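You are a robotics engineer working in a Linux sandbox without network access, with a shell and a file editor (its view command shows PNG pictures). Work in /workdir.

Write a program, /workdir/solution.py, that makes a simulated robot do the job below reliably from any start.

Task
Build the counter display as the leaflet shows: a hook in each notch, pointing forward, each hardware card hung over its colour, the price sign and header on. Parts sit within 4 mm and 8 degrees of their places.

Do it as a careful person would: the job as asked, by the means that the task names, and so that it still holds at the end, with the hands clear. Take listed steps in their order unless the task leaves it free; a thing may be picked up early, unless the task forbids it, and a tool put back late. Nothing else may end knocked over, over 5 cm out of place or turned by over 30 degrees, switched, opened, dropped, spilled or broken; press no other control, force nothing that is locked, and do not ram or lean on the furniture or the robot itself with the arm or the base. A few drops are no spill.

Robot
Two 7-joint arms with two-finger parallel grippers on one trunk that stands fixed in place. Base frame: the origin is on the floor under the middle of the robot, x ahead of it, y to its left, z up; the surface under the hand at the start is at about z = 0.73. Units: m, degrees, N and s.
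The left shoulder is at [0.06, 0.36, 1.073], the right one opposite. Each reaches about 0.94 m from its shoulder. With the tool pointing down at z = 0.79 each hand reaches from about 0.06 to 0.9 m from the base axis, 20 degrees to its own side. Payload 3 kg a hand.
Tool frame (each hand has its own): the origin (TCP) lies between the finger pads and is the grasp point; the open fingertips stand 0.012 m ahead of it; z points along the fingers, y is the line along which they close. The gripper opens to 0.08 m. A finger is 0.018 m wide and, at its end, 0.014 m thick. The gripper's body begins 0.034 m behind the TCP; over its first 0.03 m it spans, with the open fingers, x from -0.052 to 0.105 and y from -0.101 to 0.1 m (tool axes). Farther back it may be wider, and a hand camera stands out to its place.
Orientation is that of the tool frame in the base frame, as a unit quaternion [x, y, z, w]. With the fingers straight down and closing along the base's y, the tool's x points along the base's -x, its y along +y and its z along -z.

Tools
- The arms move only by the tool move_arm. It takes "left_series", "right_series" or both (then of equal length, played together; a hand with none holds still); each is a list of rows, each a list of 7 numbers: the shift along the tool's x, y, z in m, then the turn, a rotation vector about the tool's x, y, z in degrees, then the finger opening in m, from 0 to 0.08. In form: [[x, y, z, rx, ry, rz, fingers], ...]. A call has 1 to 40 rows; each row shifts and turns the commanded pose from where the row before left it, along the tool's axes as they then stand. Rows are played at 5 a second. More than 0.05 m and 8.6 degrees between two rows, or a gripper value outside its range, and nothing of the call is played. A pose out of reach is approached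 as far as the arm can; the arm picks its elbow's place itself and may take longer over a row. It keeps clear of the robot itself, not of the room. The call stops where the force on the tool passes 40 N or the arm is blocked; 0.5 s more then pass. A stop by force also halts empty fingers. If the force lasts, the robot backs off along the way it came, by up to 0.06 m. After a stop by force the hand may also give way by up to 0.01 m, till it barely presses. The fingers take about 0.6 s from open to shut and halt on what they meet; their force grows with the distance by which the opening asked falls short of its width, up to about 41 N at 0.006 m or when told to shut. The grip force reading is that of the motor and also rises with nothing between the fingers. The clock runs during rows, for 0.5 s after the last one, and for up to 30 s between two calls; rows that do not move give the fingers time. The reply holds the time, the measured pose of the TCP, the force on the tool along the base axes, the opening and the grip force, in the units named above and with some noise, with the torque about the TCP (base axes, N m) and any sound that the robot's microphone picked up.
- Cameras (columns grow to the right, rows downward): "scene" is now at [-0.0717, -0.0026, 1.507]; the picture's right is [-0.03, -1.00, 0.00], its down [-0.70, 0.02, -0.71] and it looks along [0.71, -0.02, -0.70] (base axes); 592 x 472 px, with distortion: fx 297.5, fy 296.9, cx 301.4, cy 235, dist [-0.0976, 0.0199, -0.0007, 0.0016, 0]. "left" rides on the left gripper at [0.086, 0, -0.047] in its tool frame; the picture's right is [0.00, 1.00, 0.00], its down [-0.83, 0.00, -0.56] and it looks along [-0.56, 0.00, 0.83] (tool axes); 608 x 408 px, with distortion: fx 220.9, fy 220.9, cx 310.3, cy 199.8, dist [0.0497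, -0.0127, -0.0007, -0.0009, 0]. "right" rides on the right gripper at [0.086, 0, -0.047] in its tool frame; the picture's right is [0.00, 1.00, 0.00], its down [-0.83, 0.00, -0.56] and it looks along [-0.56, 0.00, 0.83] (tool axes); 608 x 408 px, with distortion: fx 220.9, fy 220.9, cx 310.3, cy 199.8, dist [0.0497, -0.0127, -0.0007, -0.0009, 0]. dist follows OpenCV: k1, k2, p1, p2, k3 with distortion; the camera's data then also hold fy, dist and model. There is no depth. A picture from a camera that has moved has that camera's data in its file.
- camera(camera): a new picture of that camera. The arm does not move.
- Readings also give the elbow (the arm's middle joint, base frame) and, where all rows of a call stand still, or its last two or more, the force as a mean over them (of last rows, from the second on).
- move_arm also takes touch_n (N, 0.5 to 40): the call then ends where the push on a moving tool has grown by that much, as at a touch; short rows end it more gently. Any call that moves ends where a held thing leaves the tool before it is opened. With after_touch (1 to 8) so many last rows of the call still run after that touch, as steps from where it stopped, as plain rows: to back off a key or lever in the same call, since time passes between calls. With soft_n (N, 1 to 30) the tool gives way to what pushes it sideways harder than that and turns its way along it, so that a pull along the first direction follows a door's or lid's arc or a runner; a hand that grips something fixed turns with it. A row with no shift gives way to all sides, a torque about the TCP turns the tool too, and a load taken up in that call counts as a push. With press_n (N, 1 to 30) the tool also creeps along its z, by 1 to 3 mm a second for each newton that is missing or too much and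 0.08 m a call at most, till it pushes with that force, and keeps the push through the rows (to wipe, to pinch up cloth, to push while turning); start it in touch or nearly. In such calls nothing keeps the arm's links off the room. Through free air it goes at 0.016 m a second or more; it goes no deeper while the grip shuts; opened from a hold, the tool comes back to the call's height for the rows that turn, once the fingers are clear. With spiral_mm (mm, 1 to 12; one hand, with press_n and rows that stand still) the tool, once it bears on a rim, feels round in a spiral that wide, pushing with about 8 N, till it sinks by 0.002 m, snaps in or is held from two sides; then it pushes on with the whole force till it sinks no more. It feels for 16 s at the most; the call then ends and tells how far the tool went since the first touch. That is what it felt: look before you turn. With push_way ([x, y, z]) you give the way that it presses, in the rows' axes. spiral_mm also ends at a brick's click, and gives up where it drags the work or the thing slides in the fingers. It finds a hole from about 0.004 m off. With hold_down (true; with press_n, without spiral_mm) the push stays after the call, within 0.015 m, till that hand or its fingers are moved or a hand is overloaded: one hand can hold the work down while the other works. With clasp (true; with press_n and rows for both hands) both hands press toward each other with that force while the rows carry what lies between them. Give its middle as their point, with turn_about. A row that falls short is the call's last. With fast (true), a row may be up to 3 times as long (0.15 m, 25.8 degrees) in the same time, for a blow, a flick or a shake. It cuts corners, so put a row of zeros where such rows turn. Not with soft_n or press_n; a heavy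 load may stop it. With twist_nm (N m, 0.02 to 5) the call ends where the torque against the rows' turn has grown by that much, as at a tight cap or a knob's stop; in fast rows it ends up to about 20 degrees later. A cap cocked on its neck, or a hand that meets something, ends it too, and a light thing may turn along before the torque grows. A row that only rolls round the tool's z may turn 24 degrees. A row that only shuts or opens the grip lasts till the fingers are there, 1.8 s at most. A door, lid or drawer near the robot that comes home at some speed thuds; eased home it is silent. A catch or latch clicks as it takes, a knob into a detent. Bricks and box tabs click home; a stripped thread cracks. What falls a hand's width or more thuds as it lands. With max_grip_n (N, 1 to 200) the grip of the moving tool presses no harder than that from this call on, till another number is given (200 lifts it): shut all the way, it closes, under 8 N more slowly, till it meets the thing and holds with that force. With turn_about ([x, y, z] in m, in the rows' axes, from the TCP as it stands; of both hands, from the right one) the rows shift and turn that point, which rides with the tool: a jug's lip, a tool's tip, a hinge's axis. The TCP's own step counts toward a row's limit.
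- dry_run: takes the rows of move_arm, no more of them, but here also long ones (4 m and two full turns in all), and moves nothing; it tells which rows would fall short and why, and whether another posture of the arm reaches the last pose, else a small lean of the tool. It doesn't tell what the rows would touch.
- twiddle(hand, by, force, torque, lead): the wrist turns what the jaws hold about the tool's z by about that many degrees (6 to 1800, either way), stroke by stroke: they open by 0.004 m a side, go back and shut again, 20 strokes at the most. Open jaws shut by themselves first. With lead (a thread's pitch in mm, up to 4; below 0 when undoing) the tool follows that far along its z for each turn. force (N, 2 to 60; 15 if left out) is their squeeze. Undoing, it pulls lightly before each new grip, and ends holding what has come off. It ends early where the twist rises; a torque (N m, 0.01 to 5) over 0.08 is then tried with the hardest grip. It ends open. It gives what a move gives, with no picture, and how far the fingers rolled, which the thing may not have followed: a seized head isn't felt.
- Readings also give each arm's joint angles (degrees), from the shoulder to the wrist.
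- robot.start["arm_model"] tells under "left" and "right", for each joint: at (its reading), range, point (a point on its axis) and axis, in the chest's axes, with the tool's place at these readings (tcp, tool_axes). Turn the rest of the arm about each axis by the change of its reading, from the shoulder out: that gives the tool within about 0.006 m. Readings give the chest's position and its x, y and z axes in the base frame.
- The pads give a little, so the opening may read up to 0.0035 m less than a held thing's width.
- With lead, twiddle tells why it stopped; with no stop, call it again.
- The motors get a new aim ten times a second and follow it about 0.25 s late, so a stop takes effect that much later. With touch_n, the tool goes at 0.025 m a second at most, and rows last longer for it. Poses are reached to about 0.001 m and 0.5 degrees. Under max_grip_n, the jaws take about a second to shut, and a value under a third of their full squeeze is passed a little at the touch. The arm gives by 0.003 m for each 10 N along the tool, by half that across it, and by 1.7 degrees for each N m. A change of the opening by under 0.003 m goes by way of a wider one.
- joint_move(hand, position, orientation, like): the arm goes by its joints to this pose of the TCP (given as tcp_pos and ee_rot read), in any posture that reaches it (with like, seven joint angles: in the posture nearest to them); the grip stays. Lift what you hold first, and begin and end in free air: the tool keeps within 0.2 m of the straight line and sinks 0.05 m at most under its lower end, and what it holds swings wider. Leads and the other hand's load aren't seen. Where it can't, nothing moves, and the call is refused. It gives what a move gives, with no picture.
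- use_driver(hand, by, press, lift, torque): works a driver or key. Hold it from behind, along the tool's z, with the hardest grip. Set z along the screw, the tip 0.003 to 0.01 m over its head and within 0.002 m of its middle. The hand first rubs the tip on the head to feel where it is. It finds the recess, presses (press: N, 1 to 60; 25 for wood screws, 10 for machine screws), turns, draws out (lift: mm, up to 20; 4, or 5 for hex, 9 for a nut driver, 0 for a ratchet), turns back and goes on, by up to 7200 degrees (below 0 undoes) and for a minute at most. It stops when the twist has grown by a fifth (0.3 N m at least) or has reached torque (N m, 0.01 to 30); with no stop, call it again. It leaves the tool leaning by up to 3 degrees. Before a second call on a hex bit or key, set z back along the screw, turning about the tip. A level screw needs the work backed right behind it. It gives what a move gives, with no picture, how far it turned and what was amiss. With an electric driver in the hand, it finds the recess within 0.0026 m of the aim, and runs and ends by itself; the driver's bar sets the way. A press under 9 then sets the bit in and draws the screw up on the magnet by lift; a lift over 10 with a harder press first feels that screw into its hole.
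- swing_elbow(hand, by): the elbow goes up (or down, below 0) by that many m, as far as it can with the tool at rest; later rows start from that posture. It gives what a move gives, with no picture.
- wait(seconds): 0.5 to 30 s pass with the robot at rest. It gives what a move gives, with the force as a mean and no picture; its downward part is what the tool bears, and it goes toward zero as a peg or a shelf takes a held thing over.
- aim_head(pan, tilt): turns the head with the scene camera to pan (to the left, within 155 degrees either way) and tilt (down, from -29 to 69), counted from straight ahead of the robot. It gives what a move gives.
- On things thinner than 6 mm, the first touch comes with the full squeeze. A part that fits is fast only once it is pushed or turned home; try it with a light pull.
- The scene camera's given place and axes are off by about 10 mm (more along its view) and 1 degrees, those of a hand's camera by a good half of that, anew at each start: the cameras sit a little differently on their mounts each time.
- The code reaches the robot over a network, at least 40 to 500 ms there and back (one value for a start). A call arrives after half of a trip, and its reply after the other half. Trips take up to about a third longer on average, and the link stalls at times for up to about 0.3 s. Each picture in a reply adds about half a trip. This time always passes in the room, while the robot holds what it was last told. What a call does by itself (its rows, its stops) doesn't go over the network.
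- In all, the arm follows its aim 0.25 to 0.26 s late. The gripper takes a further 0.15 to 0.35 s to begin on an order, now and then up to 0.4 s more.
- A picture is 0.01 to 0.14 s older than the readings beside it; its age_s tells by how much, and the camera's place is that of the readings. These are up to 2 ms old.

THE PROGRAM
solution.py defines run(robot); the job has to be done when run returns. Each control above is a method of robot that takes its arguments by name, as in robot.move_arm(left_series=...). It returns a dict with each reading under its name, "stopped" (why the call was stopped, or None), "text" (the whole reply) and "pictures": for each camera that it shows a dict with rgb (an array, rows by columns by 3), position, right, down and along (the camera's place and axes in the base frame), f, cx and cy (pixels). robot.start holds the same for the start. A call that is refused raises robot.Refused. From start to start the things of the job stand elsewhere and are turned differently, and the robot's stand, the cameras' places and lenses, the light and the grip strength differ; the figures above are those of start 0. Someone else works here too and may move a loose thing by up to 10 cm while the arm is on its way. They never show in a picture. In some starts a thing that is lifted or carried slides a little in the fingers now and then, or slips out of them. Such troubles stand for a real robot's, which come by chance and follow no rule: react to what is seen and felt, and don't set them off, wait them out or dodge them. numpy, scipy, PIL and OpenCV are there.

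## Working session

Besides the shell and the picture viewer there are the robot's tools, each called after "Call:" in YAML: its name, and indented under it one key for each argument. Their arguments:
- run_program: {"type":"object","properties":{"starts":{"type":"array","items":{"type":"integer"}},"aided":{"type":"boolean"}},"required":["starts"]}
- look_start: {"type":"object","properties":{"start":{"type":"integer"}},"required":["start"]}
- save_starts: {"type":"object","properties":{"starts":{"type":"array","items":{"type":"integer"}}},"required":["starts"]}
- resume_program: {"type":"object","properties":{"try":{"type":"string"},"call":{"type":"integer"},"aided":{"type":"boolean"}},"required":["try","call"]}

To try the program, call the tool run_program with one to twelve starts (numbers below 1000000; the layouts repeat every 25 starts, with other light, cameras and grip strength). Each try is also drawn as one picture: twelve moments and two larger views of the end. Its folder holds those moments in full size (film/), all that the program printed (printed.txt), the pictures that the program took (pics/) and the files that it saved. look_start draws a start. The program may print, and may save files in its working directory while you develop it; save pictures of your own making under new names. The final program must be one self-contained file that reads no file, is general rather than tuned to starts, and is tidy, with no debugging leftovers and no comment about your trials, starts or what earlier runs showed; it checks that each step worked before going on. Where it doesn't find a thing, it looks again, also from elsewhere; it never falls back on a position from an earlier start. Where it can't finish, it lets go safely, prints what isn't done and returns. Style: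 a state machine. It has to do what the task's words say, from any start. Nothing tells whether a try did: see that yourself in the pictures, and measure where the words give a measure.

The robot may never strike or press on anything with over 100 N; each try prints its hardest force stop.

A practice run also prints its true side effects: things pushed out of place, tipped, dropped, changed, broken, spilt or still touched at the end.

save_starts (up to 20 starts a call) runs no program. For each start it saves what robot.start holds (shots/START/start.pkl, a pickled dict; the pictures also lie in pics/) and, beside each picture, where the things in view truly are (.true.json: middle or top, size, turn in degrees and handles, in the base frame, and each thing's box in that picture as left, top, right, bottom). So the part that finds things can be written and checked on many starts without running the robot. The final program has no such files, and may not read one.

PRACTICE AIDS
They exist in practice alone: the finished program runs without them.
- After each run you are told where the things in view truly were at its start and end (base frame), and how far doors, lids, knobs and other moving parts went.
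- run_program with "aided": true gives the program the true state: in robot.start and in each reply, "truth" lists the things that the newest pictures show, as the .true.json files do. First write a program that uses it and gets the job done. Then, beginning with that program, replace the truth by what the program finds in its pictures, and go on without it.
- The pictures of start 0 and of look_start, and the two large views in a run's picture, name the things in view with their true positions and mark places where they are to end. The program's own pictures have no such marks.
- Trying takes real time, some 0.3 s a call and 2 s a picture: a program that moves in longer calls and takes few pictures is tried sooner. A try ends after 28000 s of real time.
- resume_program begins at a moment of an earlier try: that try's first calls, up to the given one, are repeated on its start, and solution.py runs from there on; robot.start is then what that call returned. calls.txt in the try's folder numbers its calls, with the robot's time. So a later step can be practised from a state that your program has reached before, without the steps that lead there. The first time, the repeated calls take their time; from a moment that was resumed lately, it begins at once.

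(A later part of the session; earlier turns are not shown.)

```bash
cd /workdir; cat src/e_view.py; grep -h "search price" runs/02[3-7]_start*/printed.txt | head -30
```

```text
# ---------------------------------------------------------------- pictures and edge fitting

# Each paint as it looks in shade and in full light, with the light made neutral.
PALETTE = {Paint.BOARD: ((121, 99, 65), (148, 125, 88)), Paint.TABLE: ((70, 81, 70), (82, 102, 94)),
           Paint.TEAL: ((29, 38, 34), (44, 61, 63)), Paint.ORANGE: ((45, 12, 3), (120, 50, 20)),
           Paint.BROWN: ((54, 34, 17), (84, 59, 36)), Paint.WHITE: ((137, 127, 105), (189, 187, 171)),
           Paint.BLACK: ((20, 17, 14), (34, 33, 32)), Paint.STEEL: ((96, 81, 63), (136, 123, 107)),
           Paint.RED: ((154, 24, 20), (142, 52, 50)), Paint.YELLOW: ((201, 169, 26), (190, 167, 60)),
           Paint.BLUE: ((33, 70, 150), (56, 86, 148)), Paint.GREEN: ((38, 102, 48), (60, 110, 70)),
           Paint.DIGITS: ((105, 40, 32), (150, 112, 98))}
NEAR = 0.17


def colour_features(rgb):
    """Brightness, red against green and yellow against blue, all as logarithms."""
    return np.log(np.float32(rgb) + 6) @ np.float32([[1 / 3, 1, 0.5], [1 / 3, -1, 0.5], [1 / 3, 0, -1]])


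def colour_model(paint):
    """Middle of a paint's colours and the matrix that scales their scatter to one."""
    if paint is Paint.ANY:
        return np.float32([4.3, 0, 0.2]), np.diag(np.float32([1.2, 3, 2.5]))
    dull, bright = colour_features(PALETTE[paint])
    middle, span = (dull + bright) / 2, (bright - dull) / 2
    vivid = 1 + np.linalg.norm(middle[1:])
    scatter = np.diag([0.25, 0.04 * vivid, 0.06 * vivid]) ** 2 + np.outer(span, span)
    return middle, np.linalg.cholesky(np.linalg.inv(scatter)).astype(np.float32)


MIDDLES, SCALES = map(np.array, zip(*map(colour_model, (Paint.ANY, *PALETTE))))


def likeness(features, paint, middle):
    """The density of a paint's colours, scattered round this middle, at each pixel."""
    squares = np.square(SCALES[paint].T @ (features - middle).reshape(-1, 3).T).sum(0)
    return SCALES[paint].diagonal().prod() * (1 + squares / 5) ** -4


def glare(features, board, reach):
    """The board's colour from place to place, evened out over `reach` pixels, where the light makes it shine."""
    usual, samples, board = MIDDLES[Paint.BOARD], features[4::8, 4::8], np.float32(board[2::4, 2::4, None])
    weights = board
    for _ in range(3):
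        blurred = cv2.GaussianBlur(np.dstack([weights * samples, weights]), (0, 0), reach / 8)
        field = (blurred[..., :3] + 0.01 * usual) / (blurred[..., 3:] + 0.01)
        weights = board / (1 + np.square((samples - field) @ SCALES[Paint.BOARD] / 2).sum(2, keepdims=True)) ** 2
    return cv2.resize(np.where(field[..., :1] > usual[0], field, usual), features.shape[1::-1])


def given_pose(picture):
    axes = np.column_stack([picture["right"], picture["down"], picture["along"]])
    return pose(picture["position"], Rotation.from_matrix(axes).as_matrix())


class Lens:
    """A camera; `correction` tells how it truly sits, relative to the place that its pictures give."""

    def __init__(self, picture):
        self.height, self.width = picture["rgb"].shape[:2]
        self.focus = np.array([picture["f"], picture.get("fy", picture["f"])])
        self.centre = np.array([picture["cx"], picture["cy"]])
        self.dist = np.array(picture.get("dist", np.zeros(5)), float)
        self.correction, self.balance = np.eye(4), np.zeros(3, np.float32)
        pixels = np.stack(np.meshgrid(np.arange(0, self.width, 2), np.arange(0, self.height, 2)), -1) + 0.5
        self.grid = np.ascontiguousarray(self.rays(pixels).T.reshape(3, *pixels.shape[:2]), np.float32)

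    def rays(self, pixels):
        matrix = np.array([[self.focus[0], 0, self.centre[0]], [0, self.focus[1], self.centre[1]], [0, 0, 1]])
        flat = cv2.undistortPoints(np.asarray(pixels, float).reshape(-1, 1, 2), matrix, self.dist)[:, 0]
        return unit(np.c_[flat, np.ones(len(flat))])

    def project(self, x, y, z):
        """Columns and rows of points in the camera's frame, and which of them fall inside the picture."""
        k1, k2, p1, p2, k3 = self.dist.tolist()
        (fx, fy), (cx, cy) = self.focus.tolist(), self.centre.tolist()
        depth = np.maximum(z, 1e-3)
        x, y = x / depth, y / depth
        r2 = np.minimum(x * x + y * y, 3.5)
        radial = 1 + r2 * (k1 + r2 * (k2 + r2 * k3)) + 2 * (p1 * y + p2 * x)
        u, v = (x * radial + p2 * r2) * fx + cx, (y * radial + p1 * r2) * fy + cy
        return u, v, (z > 0.015) & (u > 2) & (v > 2) & (u < self.width - 3) & (v < self.height - 3)


class View:
    """One picture; `blockers` are the parts of the robot that it may show, `play` scales how far its pose may be off."""

    def __init__(self, picture, lens, blockers):
        self.rgb = np.ascontiguousarray(picture["rgb"][..., :3])
        self.given, self.lens, self.blockers, self.play = given_pose(picture), lens, blockers, 1.0
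        self.tone = cv2.GaussianBlur((np.float32(self.rgb) / 255) ** 1.6, (0, 0), 0.5)
        self.costs = self.least_costs = None

    @property
    def camera(self):
        return self.given @ self.lens.correction

    @property
    def eye(self):
        return self.camera[:3, 3]

    def project(self, points):
        """Pixels of points in the base frame, and which of them fall inside the picture."""
        C = self.camera
        u, v, inside = self.lens.project(*np.moveaxis((points - C[:3, 3]) @ C[:3, :3], -1, 0))
        return np.stack([u, v], -1), inside

    def on_level(self, pixels, z):
        rays = self.lens.rays(pixels) @ self.camera[:3, :3].T
        return self.eye + rays * ((z - self.eye[2]) / np.minimum(rays[:, 2], -1e-3))[:, None]

    def weigh_colours(self, known):
        """Find how badly each paint explains each pixel; what is known to be in view sets the white balance."""
        features = colour_features(self.rgb)
        depth, paints = self.render(known + self.blockers)
        plain = np.isin(paints, (Paint.BOARD, Paint.TABLE, Paint.TEAL))
        if plain.sum() > 1500:
            self.lens.balance = np.median(features[::2, ::2][plain] - MIDDLES[paints[plain]], axis=0)
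        features -= self.lens.balance
        density = np.array([likeness(features, paint, MIDDLES[paint]) for paint in range(len(MIDDLES))])
        board = paints == Paint.BOARD
        if board.sum() > 1500:
            shining = glare(features, board, 0.03 * self.lens.focus[0] / np.median(depth[board]))
            density[Paint.BOARD] = np.maximum(density[Paint.BOARD], likeness(features, Paint.BOARD, shining))
        self.costs = np.int8(-16 * np.log(0.05 + density / density.mean(0)))
        self.costs[Paint.ANY] = 0
        self.least_costs = self.costs.min(0)
        self.costs = np.vstack([self.costs, self.least_costs])
        streak = np.linalg.norm(colour_features(self.rgb) - colour_features(cv2.medianBlur(self.rgb, 11)), axis=2)
        streak = cv2.GaussianBlur(np.minimum(streak / 0.25, 1), (0, 0), 0.8).ravel()
        self.costs[Paint.STEEL] = np.minimum(self.costs[Paint.STEEL], self.least_costs + 30 - 90 * streak)

    def seen_edges(self, shape, T, others):
        """Which points on the edges of a placed shape this view shows."""
        points, tangents = self.edges(shape, T)
        shown = np.flatnonzero(self.project(points)[1] & (np.abs((tangents * unit(points - self.eye)).sum(1)) < 0.95))
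        if len(shown):
            reach = np.linalg.norm(others.halves, axis=1) + np.linalg.norm(shape.high - shape.low) / 2
            sight = along(self.eye, apply(T, shape.middle), 0.03)
            others = others.only(np.linalg.norm(others.poses[:, None, :3, 3] - sight, axis=2).min(1) < reach + 0.015)
            shown = shown[~(shape.opaque.carried(T).grown(-1e-4) + others).hide(points[shown], self.eye)]
        return shown

    def edges(self, shape, T, which=slice(None)):
        """Points on the edges of a placed shape, those of rods on their rims as seen from here, and their tangents."""
        points, tangents = apply(T, shape.points[which]), shape.tangents[which] @ T[:3, :3].T
        return points + unit(cross(tangents, points - self.eye)) * shape.radii[which, None], tangents

    def match(self, points, tangents, reach):
        """Search across each projected edge for a step in colour, up to `reach` pixels away; close by, pixels count less.

        Gives the step's offset (pixels), its clarity (0 to 1), the offset's slopes with the point's place,
        and the edge's scale (pixels to the metre)."""
        zoom = np.maximum(NEAR / ((points - self.eye) @ self.camera[:3, 2]), 1)[:, None, None]
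        pixels = self.project(points[:, None] + 1e-5 * np.eye(4, 3, -1))[0]
        pixels, slopes = pixels[:, 0], (pixels[:, 1:] - pixels[:, :1]) / 1e-5 / zoom
        way = np.einsum("nji,nj->ni", slopes, tangents)
        scale, way = np.linalg.norm(way, axis=1), unit(way)
        normal = np.c_[-way[:, 1], way[:, 0]]
        steps = np.arange(-np.ceil(2 * reach) - 3, np.ceil(2 * reach) + 4) / 2
        profile = 0
        for side in (-1, 0, 1):
            at = np.float32(pixels[:, None] + zoom * (side * way[:, None] + steps[:, None] * normal[:, None]))
            profile = profile + cv2.remap(self.tone, at, None, cv2.INTER_CUBIC, borderMode=cv2.BORDER_REPLICATE) / 3
        change = profile[:, 2:] - profile[:, :-2]
        contrast = np.linalg.norm(change / (np.abs(profile[:, 1:-1]) + 0.015) ** 0.7, axis=2)[:, 1:-1]
        change = np.linalg.norm(change, axis=2)
        left, mid, right = change[:, :-2], change[:, 1:-1], change[:, 2:]
        steps = steps[2:-2]
        contrast *= (mid >= left) & (mid > right)
        best = (np.arange(len(points)), (contrast * np.exp(-(steps / reach) ** 2)).argmax(1))
        left, mid, right, contrast = left[best], mid[best], right[best], contrast[best]
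        offset = steps[best[1]] + 0.25 * np.clip((right - left) / np.maximum(2 * mid - left - right, 1e-9), -1, 1)
        return offset, contrast ** 2 / (contrast ** 2 + 0.13 ** 2), np.einsum("ni,nji->nj", normal, slopes), scale

    def edge_field(self, zoom):
        """The picture, shrunk by the zoom, as complex numbers: as great as its edges are clear, at twice their normals' angle."""
        shade = cv2.resize(self.tone, None, fx=1 / zoom, fy=1 / zoom, interpolation=cv2.INTER_AREA) ** 0.3 / 0.3
        doubled = np.square((cv2.Sobel(shade, -1, 1, 0) + 1j * cv2.Sobel(shade, -1, 0, 1)) / 8).sum(2)
        return doubled / (cv2.dilate(np.abs(doubled), np.ones((3, 3))) + 0.1 ** 2)

    def render(self, boxes):
        """Distance and paint of the nearest box at every second pixel."""
        C = self.camera
        size = np.array(self.lens.grid.shape[1:])
        depth, paints = np.full(size, np.inf, np.float32), np.zeros(size, np.uint8)
        corners = boxes.corners()
        pixels = self.project(corners)[0][..., ::-1] / 2
        ahead = (corners - C[:3, 3]) @ C[:3, 2] > 0.01
        pad = 2 + 0.03 * np.ptp(pixels, axis=1).max(1, keepdims=True)
        whole = ~ahead.all(1, keepdims=True)
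        lows = np.clip(np.where(whole, 0, pixels.min(1) - pad), 0, size).astype(int)
        highs = np.clip(np.where(whole, size, pixels.max(1) + pad), 0, size).astype(int)
        for k in np.flatnonzero(ahead.any(1) & (lows < highs).all(1)):
            window = np.s_[lows[k, 0]:highs[k, 0], lows[k, 1]:highs[k, 1]]
            seen_from = (inv(boxes.poses[k]) @ C).astype(np.float32)
            pace = 1 / (np.tensordot(seen_from[:3, :3], self.lens.grid[(slice(None), *window)], 1) + np.float32(1e-12))
            middle, span = -seen_from[:3, 3, None, None] * pace, np.abs(pace) * np.float32(boxes.halves[k, :, None, None])
            enter, leave = (middle - span).max(0), (middle + span).min(0)
            hit = (enter < leave) & (enter > 0) & (enter < depth[window])
            depth[window][hit], paints[window][hit] = enter[hit], boxes.paints[k]
        return depth, paints


def twist_slopes(T, points, slopes):
    """How measures with these slopes at the points change as a twist of the frame T carries the points along."""
    slopes = slopes @ T[:3, :3]
    return np.c_[slopes, cross(apply(inv(T), points), slopes)]


class Guess:
    """A shape's pose that may be off by a twist of the frame `anchor` of about the size `spread`."""

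    def __init__(self, shape, T, spread, anchor=None):
        self.shape, self.first, self.spread = shape, T, spread
        self.anchor = pose(apply(T, shape.middle)) if anchor is None else anchor
        self.change, self.covariance = np.zeros(6), np.diag(spread ** 2)
        self.edge_length = self.edge_support = 0.0

    def changed(self, change):
        return self.anchor @ twist(change) @ inv(self.anchor) @ self.first

    @property
    def pose(self):
        return self.changed(self.change)

    def doubt(self, points):
        """The greatest uncertainty (m) in the place of any of these points of the shape."""
        slopes = twist_slopes(self.anchor, np.repeat(apply(self.pose, points), 3, 0), np.tile(np.eye(3), (len(points), 1)))
        return float(np.sqrt(((slopes @ self.covariance) * slopes).sum(1).reshape(-1, 3).sum(1).max()))


def pinched(shape, T, tool, grip, mm):
    """A guess at a shape that may have slid between the pads of a tool by about so many mm; a firm grip keeps it square."""
    if not grip.firm[0]:
        return Guess(shape, T, spread_of((mm, 0.4, mm), (0.6, 1.5 * mm, 0.6)), tool)
    square, askew = grip.takes[0], 0.1 + 250 * grip.widths[0] ** 2
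    slide = twist(untwist(inv(T @ square) @ tool) * (1, 0, 1, 0, 1, 0))
    return Guess(shape, tool @ inv(square @ slide), spread_of((mm, 0.1, mm), (askew, 1.5 * mm, askew)), tool)


def adjust(guesses, views, others, reaches=(3, 2, 2, 1.5, 1.2), lenses=()):
    """Fit the guesses, and how the named lenses sit, to the edges in the views.

    Each view may be slightly off as well; gives copies of them that are set right."""
    spreads = np.array([guess.spread for guess in guesses] + [spread_of(20, 2)] * len(lenses)
                       + [spread_of(0.4, 0.05) * view.play for view in views])
    state = np.zeros_like(spreads)
    state[:len(guesses)] = [guess.change for guess in guesses]
    drifting = [copy.copy(view) for view in views]
    corrections = [lens.correction for lens in lenses]
    shown = {}
    for stage, reach in enumerate(reaches):
        H = np.diag(spreads.ravel() ** -2)
        pull = -H @ state.ravel()
        for k, guess in enumerate(guesses):
            T = guess.pose
            guess.edge_length = guess.edge_support = 0.0
            around = sum((other.shape.shown.carried(other.pose) for other in guesses if other is not guess), others)
            for n, view in enumerate(drifting):
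                if stage in (0, len(reaches) // 2):
                    shown[k, n] = view.seen_edges(guess.shape, T, around.grown(-4e-4) + view.blockers)
                if not len(shown[k, n]):
                    continue
                points, tangents = view.edges(guess.shape, T, shown[k, n])
                offset, clarity, slopes, scale = view.match(points, tangents, reach)
                length = scale * guess.shape.spacing
                guess.edge_length += length.sum()
                guess.edge_support += length @ (clarity * np.exp(-(offset / 0.9) ** 2))
                weights = 1.6 * np.minimum(length, 4) * clarity / (1 + (offset / (0.3 * reach)) ** 2)
                A = np.zeros((len(points), *state.shape))
                A[:, k] = twist_slopes(guess.anchor @ twist(guess.change), points, slopes)
                A[:, n - len(views)] = -twist_slopes(view.camera, points, slopes)
                if view.lens in lenses:
                    A[:, len(guesses) + lenses.index(view.lens)] = A[:, n - len(views)]
                A = A.reshape(len(points), -1)
                H += A.T @ (A * weights[:, None])
                pull += A.T @ (weights * offset)
        covariance = np.linalg.inv(H)
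        state += (covariance @ pull).reshape(-1, 6)
        for k, guess in enumerate(guesses):
            guess.change, guess.covariance = state[k].copy(), covariance[6 * k:6 * k + 6, 6 * k:6 * k + 6]
        for lens, correction, change in zip(lenses, corrections, state[len(guesses):]):
            lens.correction = correction @ twist(change)
        for view, original, change in zip(drifting, views, state[-len(views):]):
            view.given = original.given @ twist(change)
    return drifting
    search price sign 14 views trust 1.1 g/a 1.5 a 5133 e 0.55/935 d 0.5 [-100 -300   21] err [-1.4  0.2  2. ] (yaw -90.0 tilt 0)
    search price sign 14 views trust 0.3 g/a 0.1 a 4258 e 0.69/947 d 0.6 [-101 -301   21] err [-2.1 -1.6  1.8] (yaw -90.0 tilt 0)
    search price sign 20 views none lost 
    search price sign 3 views none lost 
    search price sign 14 views none lost 
    search price sign 14 views trust 0.5 g/a 0.3 a 3982 e 0.68/963 d 0.5 [-100 -300   21] err [-1.  -1.1  0.1] (yaw -90.0 tilt 0)
    search price sign 16 views none lost 
    search price sign 14 views trust 0.5 g/a 0.3 a 4164 e 0.69/887 d 0.5 [-100 -301   21] err [-1.  -1.3  0.1] (yaw -90.0 tilt 0)
    search price sign 16 views none lost 
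    search price sign 14 views none lost 
    search price sign 14 views none lost 
    search price sign 4 views trust 0.0 g/a 0.3 a 914 e 0.66/289 d 0.9 [-101 -300   21] err [-1.7 -0.3  0.3] (yaw -90.0 tilt 0)
    search price sign 6 views none lost 
    search price sign 14 views trust 1.2 g/a 1.3 a 2120 e 0.61/854 d 1.0 [-102  113   29] err [ -1.4 413.   10.6] (yaw -90.0 tilt 0)
    search price sign 3 views none lost 
    search price sign 3 views none lost 
    search price sign 14 views trust 0.6 g/a 0.2 a 3915 e 0.63/885 d 0.7 [-101 -300   21] err [-0.9  0.6  1.4] (yaw -90.0 tilt 0)
    search price sign 16 views trust 1.1 g/a 0.8 a 5685 e 0.70/1032 d 0.4 [-100 -300   21] err [-0.   0.6  1.4] (yaw -90.0 tilt 0)
    search price sign 14 views trust 0.9 g/a 1.4 a 6386 e 0.51/1128 d 0.7 [ 201 -243    0] err [302.2  56.5 -18.5] (yaw -90.0 tilt 0)
    search price sign 20 views trust 0.8 g/a 1.4 a 13810 e 0.49/1376 d 0.6 [ 202 -243    0] err [303.   57.3 -19.9] (yaw -90.0 tilt 0)
```

```bash
cd /workdir; grep "search price" runs/02[3-7]_start*/printed.txt | cut -c1-170; grep -c . /dev/null; cat dev/f4.py | head -60
```

```text
runs/024_start133/printed.txt:    search price sign 14 views trust 1.1 g/a 1.5 a 5133 e 0.55/935 d 0.5 [-100 -300   21] err [-1.4  0.2  2. ] (yaw -90.0 tilt 0)
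runs/024_start144/printed.txt:    search price sign 14 views trust 0.3 g/a 0.1 a 4258 e 0.69/947 d 0.6 [-101 -301   21] err [-2.1 -1.6  1.8] (yaw -90.0 tilt 0)
runs/024_start144/printed.txt:    search price sign 20 views none lost 
runs/024_start144/printed.txt:    search price sign 3 views none lost 
runs/024_start144/printed.txt:    search price sign 14 views none lost 
runs/024_start144/printed.txt:    search price sign 14 views trust 0.5 g/a 0.3 a 3982 e 0.68/963 d 0.5 [-100 -300   21] err [-1.  -1.1  0.1] (yaw -90.0 tilt 0)
runs/024_start144/printed.txt:    search price sign 16 views none lost 
runs/024_start144/printed.txt:    search price sign 14 views trust 0.5 g/a 0.3 a 4164 e 0.69/887 d 0.5 [-100 -301   21] err [-1.  -1.3  0.1] (yaw -90.0 tilt 0)
runs/024_start144/printed.txt:    search price sign 16 views none lost 
runs/024_start144/printed.txt:    search price sign 14 views none lost 
runs/024_start144/printed.txt:    search price sign 14 views none lost 
runs/024_start144/printed.txt:    search price sign 4 views trust 0.0 g/a 0.3 a 914 e 0.66/289 d 0.9 [-101 -300   21] err [-1.7 -0.3  0.3] (yaw -90.0 tilt 0)
runs/024_start144/printed.txt:    search price sign 6 views none lost 
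runs/025_start155/printed.txt:    search price sign 14 views trust 1.2 g/a 1.3 a 2120 e 0.61/854 d 1.0 [-102  113   29] err [ -1.4 413.   10.6] (yaw -90.0 tilt 0)
runs/025_start155/printed.txt:    search price sign 3 views none lost 
runs/025_start155/printed.txt:    search price sign 3 views none lost 
runs/025_start155/printed.txt:    search price sign 14 views trust 0.6 g/a 0.2 a 3915 e 0.63/885 d 0.7 [-101 -300   21] err [-0.9  0.6  1.4] (yaw -90.0 tilt 0)
runs/025_start155/printed.txt:    search price sign 16 views trust 1.1 g/a 0.8 a 5685 e 0.70/1032 d 0.4 [-100 -300   21] err [-0.   0.6  1.4] (yaw -90.0 tilt 0)
runs/027_start175/printed.txt:    search price sign 14 views trust 0.9 g/a 1.4 a 6386 e 0.51/1128 d 0.7 [ 201 -243    0] err [302.2  56.5 -18.5] (yaw -90.0 tilt 0)
runs/027_start175/printed.txt:    search price sign 20 views trust 0.8 g/a 1.4 a 13810 e 0.49/1376 d 0.6 [ 202 -243    0] err [303.   57.3 -19.9] (yaw -90.0 tilt 0)
0
from f2 import *
def find_leaflet(w,V):
    g=Finder(w,w.leaflet,V).leaflet(); w.leaflet.pose=g.pose; return g
def err(tw,p):
    c=[q for q in tw.parts if q.name==p.name and q.pose is not None]
    if not c: return 'no truth',999
    q=min(c,key=lambda q:np.linalg.norm(q.middle-p.middle))
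    d=(p.middle-q.middle)*1000; a=min(gap(q.pose@t,p.pose)[1] for t in p.kind.twins)*(abs(p.pose[2,:3]).max()>0.99)
    if p.kind is CARD: a=min(a,180-a)
    if p.kind is HOOK and abs(q.pose[2,1])>0.9: a=0; d=d*0.2
    return '%s %.0fdeg'%(d.round(1),a),np.linalg.norm(d)+a/3
VERB=os.environ.get('VERB')
if __name__=='__main__':
  for n in ([int(a) for a in sys.argv[1:]] or NUMS):
    tw,w,V=ready(n); t0=time.time(); g=find_leaflet(w,V); print(n,'leaflet %.2f'%(g.edge_support/g.edge_length)); ims=[]
    for p in w.parts:
        t=time.time(); F=Finder(w,p,V); seeds=F.seeds(10); t1=time.time(); g=F.search(seeds)
        if g is None: print('  ',p.name,'none',len(seeds)); continue
        p.pose=g.pose; e,bad=err(tw,p)
        if bad>4 or VERB: print('   %-12s gain/area %.2f area %5.0f edge %.2f doubt %.2f up %s %s %.1f+%.1fs'%(p.name,g.gain/g.area,g.area,g.edge_support/max(g.edge_length,1),1000*g.doubt(p.shape.corners),p.pose[2,:3].round(2),e,t1-t,time.time()-t1),'<<<' if bad>4 else '',flush=True)
        for s,_ in F.best_sights(p.pose,2): ims.append(overlay2(s.view,[(p.shape,p.pose)],3 if p.kind in(HOOK,CARD,PRICE) else 1,(260,260)))
    mont(ims,7,'/workdir/v/f%d.png'%n); pickle.dump((w.board,w.leaflet.pose,[p.pose for p in w.parts]),open('/workdir/dev/lay%d.pkl'%(n%25),'wb'))
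```

```bash
cd /workdir; for s in 176 178 179 181; do echo == $s; grep -v "follow #\|gauge\|observer" runs/027_start$s/printed.txt | head -48 | cut -c1-200; done
```

```text
== 176
  survey #0 t=0
    search hook 14 views trust 1.1 g/a 3.1 a 3006 e 0.54/1233 d 0.5 [-144  303   12] err [0.5 0.1 1.5] (yaw 176.0 tilt 0)
  board [ 725.8 -130.4  740.5] crossbar[-61   0  21]; header[-150 -121   33]; post[ 99 240  96]; post[100 320  96]; price sign[-100 -300   21]; red card[ -60 -222    7]; yellow card[ 187 -218    3]; b
TEST RAKE yellow card [ 187 -218    3] right tilt 35 az 65 cam +0.6 [ 0. 67. -0.]
  approach #56 t=116
    hand #69 1v trust 3.7 g/a 4.0 a 6749 e 0.96/611 d 3.0 slid [-0.5  0.  -0.6 -0.   0.5 -0.1] err [ 0.6 -0.7  1.9] (yaw 87.0 tilt 0)
  RE-ROUTE test: header[-149 -120   82] w6 right (tilt 45 az 87 cam +0.7) -> [ 127. -351.   58.] (tilt 35 az 65 cam +0.6) real 208 cpu 37
  carry #69 t=139
    hand #72 1v trust 3.3 g/a 3.3 a 6878 e 0.91/606 d 3.3 slid [ 2.2  0.  -0.6 -0.2 -0.5 -0.1] err [0.9 1.5 1.5] (yaw 65.0 tilt 9)
  rake #72 t=142
  RAKE yellow card [ 187 -218    3] stroke [ 0. 67. -0.]
    hand #78 1v trust 3.5 g/a 3.6 a 6723 e 0.93/615 d 3.1 slid [-0.7  0.  -0.6 -0.2  0.4  0. ] err [-0.1 -0.5  1.6] (yaw 65.0 tilt 10)
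  RE-ROUTE test: header[ 126 -347  116] w6 right (tilt 35 az 65 cam +0.6) -> [-150.    0.   33.] (tilt 45 az 90 cam +0.7) real 235 cpu 38
  carry #78 t=159
    hand #80 1v trust 3.6 g/a 3.7 a 6738 e 0.95/622 d 2.9 slid [ 0.3  0.   1.  -0.1 -1.3 -0.1] err [0.4 1.7 1.7] (yaw 90.0 tilt 1)
    hand #83 2v trust 2.9 g/a 3.0 a 17454 e 0.83/1710 d 1.3 slid [-1.9  0.5 -1.5 -0.2 -1.6 -0. ] err [-0.  -0.7  1.2] (yaw 90.0 tilt 1)
    hand #83 2v trust 2.9 g/a 3.0 a 17424 e 0.83/1728 d 1.2 slid [ 0.2  0.   0.1  0.  -0.   0. ] err [-0.  -0.5  1.3] (yaw 90.0 tilt 1)
  carry #83 t=166
    hand #86 1v trust 3.6 g/a 3.7 a 6747 e 0.96/630 d 2.9 slid [ 0.  -0.   0.1 -0.1  0.  -0. ] err [ 0.  -0.6  0.9] (yaw 90.0 tilt 0)
  set_down #86 t=171
    touch #88 short [ 0.1  0.2 15.9] F [ 0.2  0.3 -0.4] [-15.   1.   1.]
  verify #90 t=180
    search yellow card 1 views none lost 
  search #91 t=180
TEST RAKE hook [ 75 406  12] left tilt 5 az 15 cam -0.1 [103.4  27.6  -0. ]
  approach #99 t=193
    hand #112 1v trust 0.9 g/a 1.1 a 7176 e 0.97/116 d 1.7 slid [ 0.   0.   0.1  0.  -0.4  0.1] err [ 0.4 -0.9  0.2] (yaw 90.0 tilt 0)
  RE-ROUTE test: header[-149    1   83] w6 left (tilt 15 az -90 cam -0.3) -> [-106.  364.   67.] (tilt 5 az 15 cam -0.1) real 311 cpu 43
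  carry #112 t=215
    hand #117 1v trust 0.3 g/a 0.5 a 7203 e 0.94/115 d 1.7 slid [ 0.1  0.   0.2  0.  -0.3 -0. ] err [ 0.1 -0.3  0.3] (yaw -165.0 tilt 10)
  rake #117 t=222
  RAKE hook [ 75 406  12] stroke [103.4  27.6  -0. ]
    touch #119 short [-0.3 -1.   1.3] F [-0.2  0.  -0.7] [  2. -12.  -4.]
    hand #124 1v trust 1.7 g/a 2.0 a 7145 e 0.89/113 d 1.7 slid [ 0.1  0.   0.2  0.  -0.4  0.1] err [ 1.1  0.7 -0.2] (yaw -165.0 tilt 10)
  RE-ROUTE test: header[-102  364  130] w6 left (tilt 5 az 18 cam -0.1) -> [ -0. 400.  33.] (tilt 15 az -0 cam -0.3) real 358 cpu 44
  carry #124 t=242
    hand #126 1v trust 1.4 g/a 1.6 a 7238 e 0.95/116 d 1.7 slid [ 0.   0.   0.1  0.  -0.4  0. ] err [0.4 0.5 0.3] (yaw 180.0 tilt 0)
  set_down #126 t=245
    touch #127 short [1.2 0.2 7.8] F [0.5 0.8 0.1] [-1. -4.  0.]
  verify #129 t=252
    search hook 1 views trust 1.8 g/a 3.7 a 727 e 0.69/264 d 0.5 [-23 389  12] err [-0.6  0.6  0.6] (yaw -75.0 tilt 0)
LEG right post: yellow card[ 209 -263    4] w46~ right (tilt 36 az -36 cam +0.6) -> [-135. -150.    7.] (tilt 45 az 90 cam +0.7) real 377 cpu 49
  approach #130 t=252
    hand #144 1v trust 3.3 g/a 3.5 a 26394 e 0.81/484 d 0.9 slid [-0.9 -0.2  0.5 -0.1  0.1  0.5] err [-0.   0.1  1.5] (yaw -127.0 tilt 80)
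  carry #144 t=277
    hand #150 1v trust 2.9 g/a 2.8 a 26762 e 0.77/419 d 1.0 slid [ 1.   0.6  0.1 -0.7 -2.1  1.1] err [0.4 0.  2.5] (yaw 0.0 tilt 90)
  set_down #150 t=287
    touch #152 short [ 0.9 -1.  17.1] F [0.7 0.  0.3] [ 0. -3.  0.]
== 178
  survey #0 t=0
    search post 14 views trust 1.2 g/a 3.5 a 12574 e 0.56/2314 d 0.5 [100 320  96] err [ 0.3 -0.1  2.2] (yaw -90.0 tilt 0)
    search post 14 views trust 1.0 g/a 3.1 a 11593 e 0.52/2442 d 0.5 [100 240  96] err [0.1 0.  2.1] (yaw -90.0 tilt 0)
    search hook 14 views trust 1.0 g/a 2.1 a 1386 e 0.53/917 d 1.0 [-61 509   1] err [-0.   0.1  0.8] (yaw -83.0 tilt 0)
    search hook 14 views trust 0.9 g/a 1.2 a 2414 e 0.58/1383 d 0.5 [-210  202   -2] err [0.1 0.3 1.9] (yaw -39.0 tilt 90)
    search post 20 views trust 1.2 g/a 2.6 a 13991 e 0.55/2412 d 0.5 [ 99 240  96] err [-0.2 -0.3  1.4] (yaw -90.0 tilt 0)
    search hook 20 views trust 1.2 g/a 2.9 a 3694 e 0.55/1522 d 0.5 [-210  202   -1] err [0.6 0.1 1.6] (yaw -39.0 tilt 90)
  board [725.  -30.  740.9] crossbar[-61   0  21]; header[-127    0   31]; post[100 320  96]; post[ 99 240  96]; price sign[-100 -300   21]; red card[-175 -341    7]; yellow card[ 142 -246    8]; blue
TEST RAKE hook [161 506   2] left tilt 5 az 30 cam -0.1 [97.1 55.9 -0. ]
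  approach #66 t=164
TEST RAKE green card [ 168 -394    8] right tilt 5 az 15 cam -0.1 [79.2 21.1 -0. ]
  approach #69 t=172
LEG right post: yellow card[ 142 -246    8] w46 right (tilt 30 az -69 cam +0.5) -> [-105.  250.    7.] (tilt 30 az 30 cam +0.5) real 254 cpu 55
  approach #73 t=180
    hand #87 1v trust 3.3 g/a 2.3 a 20568 e 0.82/529 d 0.9 slid [-0.2 -0.   0.5 -0.1 -0.8 -0.2] err [-0.6  0.4  1.5] (yaw 21.0 tilt 90)
  carry #87 t=206
    hand #92 1v trust 2.6 g/a 1.6 a 20293 e 0.80/521 d 0.9 slid [-0.1 -0.   1.1 -0.1 -0.5 -0.3] err [-0.1  0.3  1.5] (yaw 120.0 tilt 89)
  set_down #92 t=214
    touch #94 short [-0.3 -0.3 14.1] F [-0.3  0.2  0.1] [ 2.  0. -4.]
  verify #96 t=225
LEG right post: post[ 99 240  96] w12 left (tilt 60 az 0 cam +0.9) -> right post (tilt 60 az -0 cam +0.9) real 308 cpu 58
  approach #97 t=225
    hand #113 1v trust 0.6 g/a 1.0 a 1323 e 0.61/171 d 1.5 slid [-0.9  0.   0.4  0.  -0.   0. ] err [-1.3 -0.5 -0.9] (yaw -90.0 tilt 0)
  carry #113 t=254
    hand #115 1v trust 1.1 g/a 1.6 a 1275 e 0.61/156 d 1.6 slid [-0.6  0.  -1.3 -0.   0.2  0. ] err [-2.5 -0.4 -0.5] (yaw -90.0 tilt 1)
  watch #115 t=258
    hand #118 2v trust 1.0 g/a 1.5 a 3846 e 0.55/644 d 1.2 slid [ 1.9 -0.5 -0.9  0.   0.2  0. ] err [-0.9  0.2  1.5] (yaw -90.0 tilt 1)
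    hand #118 2v trust 1.0 g/a 1.4 a 3784 e 0.56/625 d 1.2 slid [ 0.3  0.  -1.6  0.   0.2  0. ] err [-1.9  0.2  2.6] (yaw -90.0 tilt 1)
  RE-ROUTE right post: post[  85 -150  177] w12 left (tilt 61 az 0 cam +0.9) -> left post (tilt 59 az -0 cam +0.9) real 355 cpu 63
  carry #118 t=262
    hand #121 1v trust 0.8 g/a 1.9 a 1270 e 0.54/156 d 1.6 slid [ 0.6 -0.  -0.2 -0.   0.8 -0. ] err [-0.3 -0.4  3.4] (yaw -90.0 tilt 0)
  watch #121 t=274
    hand #124 2v trust 0.6 g/a 0.1 a 3769 e 0.64/627 d 1.3 slid [-0.3  0.2  1.   0.   0.  -0. ] err [-1.9  0.5  2. ] (yaw -90.0 tilt 0)
    hand #130 2v trust 0.0 g/a 0.3 a 3723 e 0.54/631 d 1.3 slid [-0.4 -0.   0.  -0.   0.1 -0. ] err [-1.  -0.1  2.2] (yaw -90.0 tilt 0)
    touch #134 short [-0.4 -0.7 21.5] F [ 0.8 -0.3  0.1] [ 1. -7.  2.]
    hand #136 2v trust 0.5 g/a 1.0 a 3359 e 0.50/546 d 1.3 slid [-0.  -0.   0.   0.  -0.1  0. ] err [-1.5 -0.4  2.1] (yaw -90.0 tilt 0)
  verify #138 t=303
LEG right post: post[ 84 150 114] w18 right (tilt 60 az 1 cam -0.9) -> right post (tilt 60 az 90 cam -0.9) real 421 cpu 67
  approach #140 t=303
    hand #157 1v trust 3.3 g/a 2.8 a 18040 e 0.92/377 d 1.2 slid [ 2.2  0.   1.1  0.2 -0.6 -0.3] err [-0.9  0.3  1.7] (yaw -90.0 tilt 0)
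    hand #157 1v trust 3.3 g/a 2.8 a 18093 e 0.91/377 d 1.2 slid [ 0.5 -0.   0.1  0.  -0.1  0. ] err [-0.9  0.3  1.3] (yaw -90.0 tilt 0)
  carry #157 t=335
    hand #163 1v trust 1.8 g/a 0.9 a 18040 e 0.83/368 d 1.3 slid [-1.2 -0.   1.1 -0.2  0.9  0.3] err [0.1 0.4 1.9] (yaw 0.0 tilt 0)
  watch #163 t=346
    hand #166 2v trust 1.5 g/a 1.1 a 22509 e 0.73/1053 d 0.9 slid [-0.5  0.1  0.8 -0.1 -0.1  0.3] err [-0.   0.4  1.5] (yaw 0.0 tilt 0)
    hand #172 2v trust 1.9 g/a 1.6 a 21629 e 0.72/1026 d 0.9 slid [ 0.2 -0.  -0.4  0.1  0.1  0. ] err [0.  0.3 1.8] (yaw 0.0 tilt 0)
    touch #176 short [ 1.  -0.1 21.5] F [ 0.5 -0.4  0.6] [-4. -1.  1.]
    hand #178 2v trust 2.0 g/a 1.8 a 20132 e 0.70/848 d 1.0 slid [-0.3  0.   0.1 -0.1  0.1  0.2] err [-0.3  0.7  1.2] (yaw 0.0 tilt 1)
== 179
  survey #0 t=0
  board [724.6 -29.8 741.2] crossbar[ -57 -111   19]; header[-127  -31   33]; post[100 240  96]; post[ 99 320  96]; price sign[-100 -300   21]; red card[ 134 -217    7]; yellow card[  65 -299   11]; b
TEST RAKE hook [209 327   2] left tilt 5 az -25 cam -0.1 [27.  -0.1 -0. ]
  approach #57 t=127
    hand #70 1v trust 2.3 g/a 2.1 a 9456 e 0.85/314 d 1.7 slid [-0.   0.  -0.1  0.  -0.3  0.1] err [-0.2  0.8  1.7] (yaw 89.0 tilt 0)
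  RE-ROUTE test: header[-126  -32   83] w6 left (tilt 15 az -92 cam -0.3) -> [ 74. 372.  57.] (tilt 5 az -25 cam -0.1) real 212 cpu 40
  carry #70 t=152
    hand #75 1v trust 2.2 g/a 2.1 a 9446 e 0.80/316 d 1.7 slid [-0.2  0.   0.2  0.  -0.1  0.1] err [-0.2  0.5  2.3] (yaw 155.0 tilt 10)
  rake #75 t=160
  RAKE hook [209 327   2] stroke [27.  -0.1 -0. ]
    hand #81 1v trust 2.3 g/a 2.3 a 9800 e 0.77/321 d 1.7 slid [ 1.9  0.   0.2  0.  -0.3  0.2] err [-2.6  0.9  2.2] (yaw 155.0 tilt 10)
    hand #81 1v trust 2.3 g/a 2.2 a 9641 e 0.77/321 d 1.7 slid [-0.1 -0.  -0.4  0.   0.   0.1] err [-2.6  0.8  2.6] (yaw 155.0 tilt 10)
  RE-ROUTE test: header[ 76 372 115] w6 left (tilt 5 az -25 cam -0.1) -> [ -0. 400.  33.] (tilt 15 az 0 cam -0.3) real 242 cpu 41
  carry #81 t=174
    hand #83 1v trust 1.9 g/a 2.4 a 8894 e 0.70/312 d 1.6 slid [-0.6 -0.  -0.2 -0.   0.1 -0.3] err [-2.1  0.1  2.2] (yaw -180.0 tilt 0)
  set_down #83 t=177
    touch #85 short [ 0.2  0.5 15.6] F [-0.4  0.3 -0.2] [ 2. -7.  3.]
  verify #87 t=187
    search hook 1 views trust 0.5 g/a 2.5 a 970 e 0.47/319 d 3.2 [ 26 211  32] err [16.4  6.7 21.2] (yaw 86.0 tilt 0)
    search hook 3 views trust 1.5 g/a 3.3 a 859 e 0.64/310 d 1.0 [183 333   3] err [-1.4 -1.4  2.4] (yaw 169.0 tilt 0)
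TEST RAKE red card [ 134 -217    7] left tilt 20 az -5 cam -0.3 [22.7 22.6 -0. ]
  approach #93 t=197
LEG right post: red card[ 134 -217    7] w44 right (tilt 15 az 35 cam -0.3) -> [-135.    0.    7.] (tilt 15 az -0 cam -0.3) real 282 cpu 50
  approach #95 t=205
    hand #109 1v trust 1.6 g/a 1.5 a 6398 e 0.66/398 d 1.0 slid [-0.2  0.   0.6 -0.1 -0.4  0.2] err [0.3 0.  2.3] (yaw 34.0 tilt 90)
  carry #109 t=231
    hand #112 1v trust 1.8 g/a 1.7 a 6570 e 0.65/397 d 1.0 slid [ 0.6  0.  -0.2 -0.5 -1.3 -0.1] err [0.2 0.1 2.2] (yaw -1.0 tilt 90)
  set_down #112 t=237
    touch #114 short [ 0.7  0.  16.1] F [ 0.7 -0.2  0. ] [ 3.  1. -4.]
  verify #116 t=246
LEG right post: post[100 240  96] w12 left (tilt 60 az 0 cam +0.9) -> right post (tilt 60 az -0 cam +0.9) real 328 cpu 52
  approach #117 t=246
    hand #132 1v trust -0.4 g/a -0.1 a 1232 e 0.68/187 d 1.2 slid [ 0.4  0.  -0.1  0.  -0.1  0. ] err [-1.5 -0.2  0.7] (yaw -90.0 tilt 0)
  carry #132 t=271
    hand #134 1v trust 0.6 g/a 1.0 a 1212 e 0.65/186 d 1.3 slid [-1.   0.   0.4 -0.  -0.8  0. ] err [-1.8  0.9 -1.4] (yaw -90.0 tilt 0)
    hand #134 1v trust 0.7 g/a 1.1 a 1199 e 0.65/186 d 1.3 slid [-0.5 -0.   0.3  0.  -0.  -0. ] err [-1.8  0.9 -2. ] (yaw -90.0 tilt 0)
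  watch #134 t=275
    hand #137 2v trust 1.2 g/a 1.1 a 3694 e 0.67/652 d 1.2 slid [ 3.   0.7 -2.2  0.   0.8  0. ] err [-1.   0.2  1.7] (yaw -90.0 tilt 0)
    hand #137 2v trust 1.2 g/a 1.1 a 3673 e 0.68/653 d 1.1 slid [-0.5  0.   0.3 -0.  -0.   0. ] err [-1.   0.2  1.1] (yaw -90.0 tilt 0)
  RE-ROUTE right post: post[  85 -150  176] w12 left (tilt 60 az -0 cam +0.9) -> right post (tilt 60 az -0 cam +0.9) real 370 cpu 55
  carry #137 t=279
    hand #140 1v trust 0.8 g/a 1.2 a 1231 e 0.65/183 d 1.3 slid [-0.6 -0.   0.5 -0.  -0.2 -0. ] err [-1.   0.1  1.1] (yaw -90.0 tilt 0)
  watch #140 t=285
    hand #143 2v trust 1.2 g/a 1.1 a 3612 e 0.68/655 d 1.1 slid [-1.5  0.3  0.8 -0.   0.   0. ] err [-0.9 -0.2  0.2] (yaw -90.0 tilt 0)
    hand #143 2v trust 1.2 g/a 1.1 a 3627 e 0.68/655 d 1.1 slid [ 0.4  0.  -0.2 -0.   0.  -0. ] err [-0.9 -0.2  0.6] (yaw -90.0 tilt 0)
    hand #149 2v trust 1.5 g/a 1.5 a 3610 e 0.65/645 d 1.2 slid [ 0.1 -0.   0.1  0.  -0.1 -0.1] err [-0.9 -0.4  2.1] (yaw -90.0 tilt 0)
    touch #152 short [-1.7 -0.8 21.3] F [1.1 0.5 0.2] [ 6. -4.  4.]
    hand #154 2v trust 0.9 g/a 1.2 a 3431 e 0.58/574 d 1.2 slid [-0.7 -0.   0.2 -0.   0.2  0. ] err [-0.7 -0.6  1.2] (yaw -90.0 tilt 1)
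== 181
  survey #0 t=0
  board [ 725.7 -131.2  739.7] crossbar[-60   0  21]; header[-125    0   33]; post[100 241  96]; post[100 321  96]; price sign[-100 -301   21]; red card[ -80 -232    7]; yellow card[  44 -241    7]; b
TEST RAKE green card [ 183 -341    4] right tilt 5 az -10 cam -0.1 [ 33.4 -58.1  -0. ]
  approach #56 t=118
    hand #67 1v trust 2.5 g/a 3.1 a 3837 e 0.89/76 d 1.7 slid [ 0.   0.   0.   0.  -0.5  0. ] err [ 0.3 -0.3  0.1] (yaw -90.0 tilt 0)
  RE-ROUTE test: header[-125    1   82] w6 right (tilt 15 az 91 cam -0.3) -> [  30. -294.   59.] (tilt 5 az -10 cam -0.1) real 209 cpu 37
  carry #67 t=141
    hand #70 1v trust -0.1 g/a 0.3 a 4666 e 0.90/75 d 1.7 slid [-0.  -0.  -0.  -0.  -0.6 -0. ] err [ 0.4 -0.2 -0.3] (yaw 170.0 tilt 10)
  rake #70 t=145
  RAKE green card [ 183 -341    4] stroke [ 33.4 -58.1  -0. ]
    touch #73 short [ 14.3 -26.2   0.6] F [-0.1 -0.5 -0.3] [ -9. -17.  -6.]
    hand #76 1v trust 0.7 g/a 1.0 a 4787 e 0.91/85 d 1.7 slid [-1.8 -0.   0.7 -0.  -0.8  0. ] err [ 1.4 -0.2 -0.4] (yaw 170.0 tilt 10)
    hand #76 1v trust 0.2 g/a 0.6 a 4536 e 0.94/72 d 1.7 slid [-0.1 -0.  -0.4 -0.   0.  -0. ] err [ 1.5 -0.2  0. ] (yaw 170.0 tilt 10)
  RE-ROUTE test: header[  50 -326  118] w6 right (tilt 6 az -7 cam -0.1) -> [-150.    0.   33.] (tilt 14 az -90 cam -0.2) real 235 cpu 38
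  carry #76 t=160
    hand #80 1v trust 1.9 g/a 2.2 a 3919 e 0.94/77 d 1.7 slid [-0.2  0.   0.5  0.  -0.   0. ] err [-0.2 -2.2 -0.4] (yaw 90.0 tilt 0)
  set_down #80 t=166
    touch #82 short [-0.3 -0.5 15.5] F [ 0.1  0.5 -0.3] [-13.  -1.   3.]
  verify #84 t=175
    search green card 1 views none lost 
  search #85 t=175
TEST RAKE hook [138 267  12] left tilt 67 az -83 cam +0.8 [ 17.2 -64.7   0. ]
  approach #93 t=190
    hand #104 1v trust 3.1 g/a 3.1 a 4775 e 0.87/600 d 1.0 slid [ 0.6  0.  -0.3 -0.  -0.2  0. ] err [ 0.1 -1.3  1.2] (yaw 90.0 tilt 0)
  RE-ROUTE test: header[-151    1   84] w6 left (tilt 75 az -90 cam +1.0) -> [109. 410.  68.] (tilt 67 az -83 cam +0.8) real 299 cpu 42
  carry #104 t=212
    hand #108 1v trust 1.9 g/a 2.6 a 4857 e 0.68/608 d 1.0 slid [ 1.8  0.  -0.6  0.1 -0.5 -0. ] err [ 0.3 -0.8  2. ] (yaw 105.0 tilt 31)
  rake #108 t=218
  RAKE hook [138 267  12] stroke [ 17.2 -64.7   0. ]
    hand #114 1v trust 1.8 g/a 1.6 a 4791 e 0.70/597 d 1.1 slid [ 0.8  0.  -0.4  0.2 -0.1 -0. ] err [ 0.3 -0.4  0.9] (yaw 105.0 tilt 31)
  RE-ROUTE test: header[109 408 127] w6 left (tilt 67 az -83 cam +0.8) -> [-150.    0.   33.] (tilt 75 az -90 cam +1.0) real 336 cpu 43
  carry #114 t=235
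    hand #118 1v trust 3.1 g/a 3.0 a 4772 e 0.87/591 d 1.0 slid [ 0.4  0.  -0.  -0.  -0.2  0. ] err [-0.2 -1.5  0.8] (yaw 90.0 tilt 0)
  set_down #118 t=241
    touch #120 short [ 0.4  0.  16. ] F [-1.6  1.4  0.1] [-1.  0.  1.]
  verify #122 t=250
    search hook 1 views none lost 
  search #123 t=250
    search hook 3 views trust 1.1 g/a 4.7 a 1258 e 0.56/492 d 0.6 [120 320  12] err [ 0.9 -1.9 -0.3] (yaw 180.0 tilt 0)
LEG right post: post[ 99 320  96] w18 left (tilt 45 az -1 cam +0.7) -> left post (tilt 45 az -0 cam +0.7) real 394 cpu 58
  approach #133 t=269
    hand #145 1v trust 0.6 g/a 1.0 a 6666 e 0.61/196 d 1.1 slid [ 0.4  0.  -0.6  0.  -0.1  0. ] err [ 1.  -0.3  0.3] (yaw -90.0 tilt 0)
  carry #145 t=298
    hand #149 1v trust 1.3 g/a 1.8 a 7020 e 0.62/204 d 1.1 slid [-0.6  0.   0.  -0.  -0.1 -0. ] err [ 1.  -0.1 -0.5] (yaw -90.0 tilt 0)
  watch #149 t=302
    hand #152 2v trust 1.0 g/a 1.2 a 9307 e 0.61/752 d 1.0 slid [ 0.1 -0.9 -0.5  0.2 -0.2 -0. ] err [ 1.1 -0.   0.4] (yaw -90.0 tilt 0)
    hand #158 2v trust 1.2 g/a 1.5 a 9135 e 0.58/723 d 1.0 slid [-0.6 -0.  -0.1 -0.1 -0.  -0.1] err [1.4 0.3 0.7] (yaw -90.0 tilt 0)
    touch #162 short [ 1.4 -0.3 21.1] F [-0.9  0.8  0.3] [ 0.  4. -2.]
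```

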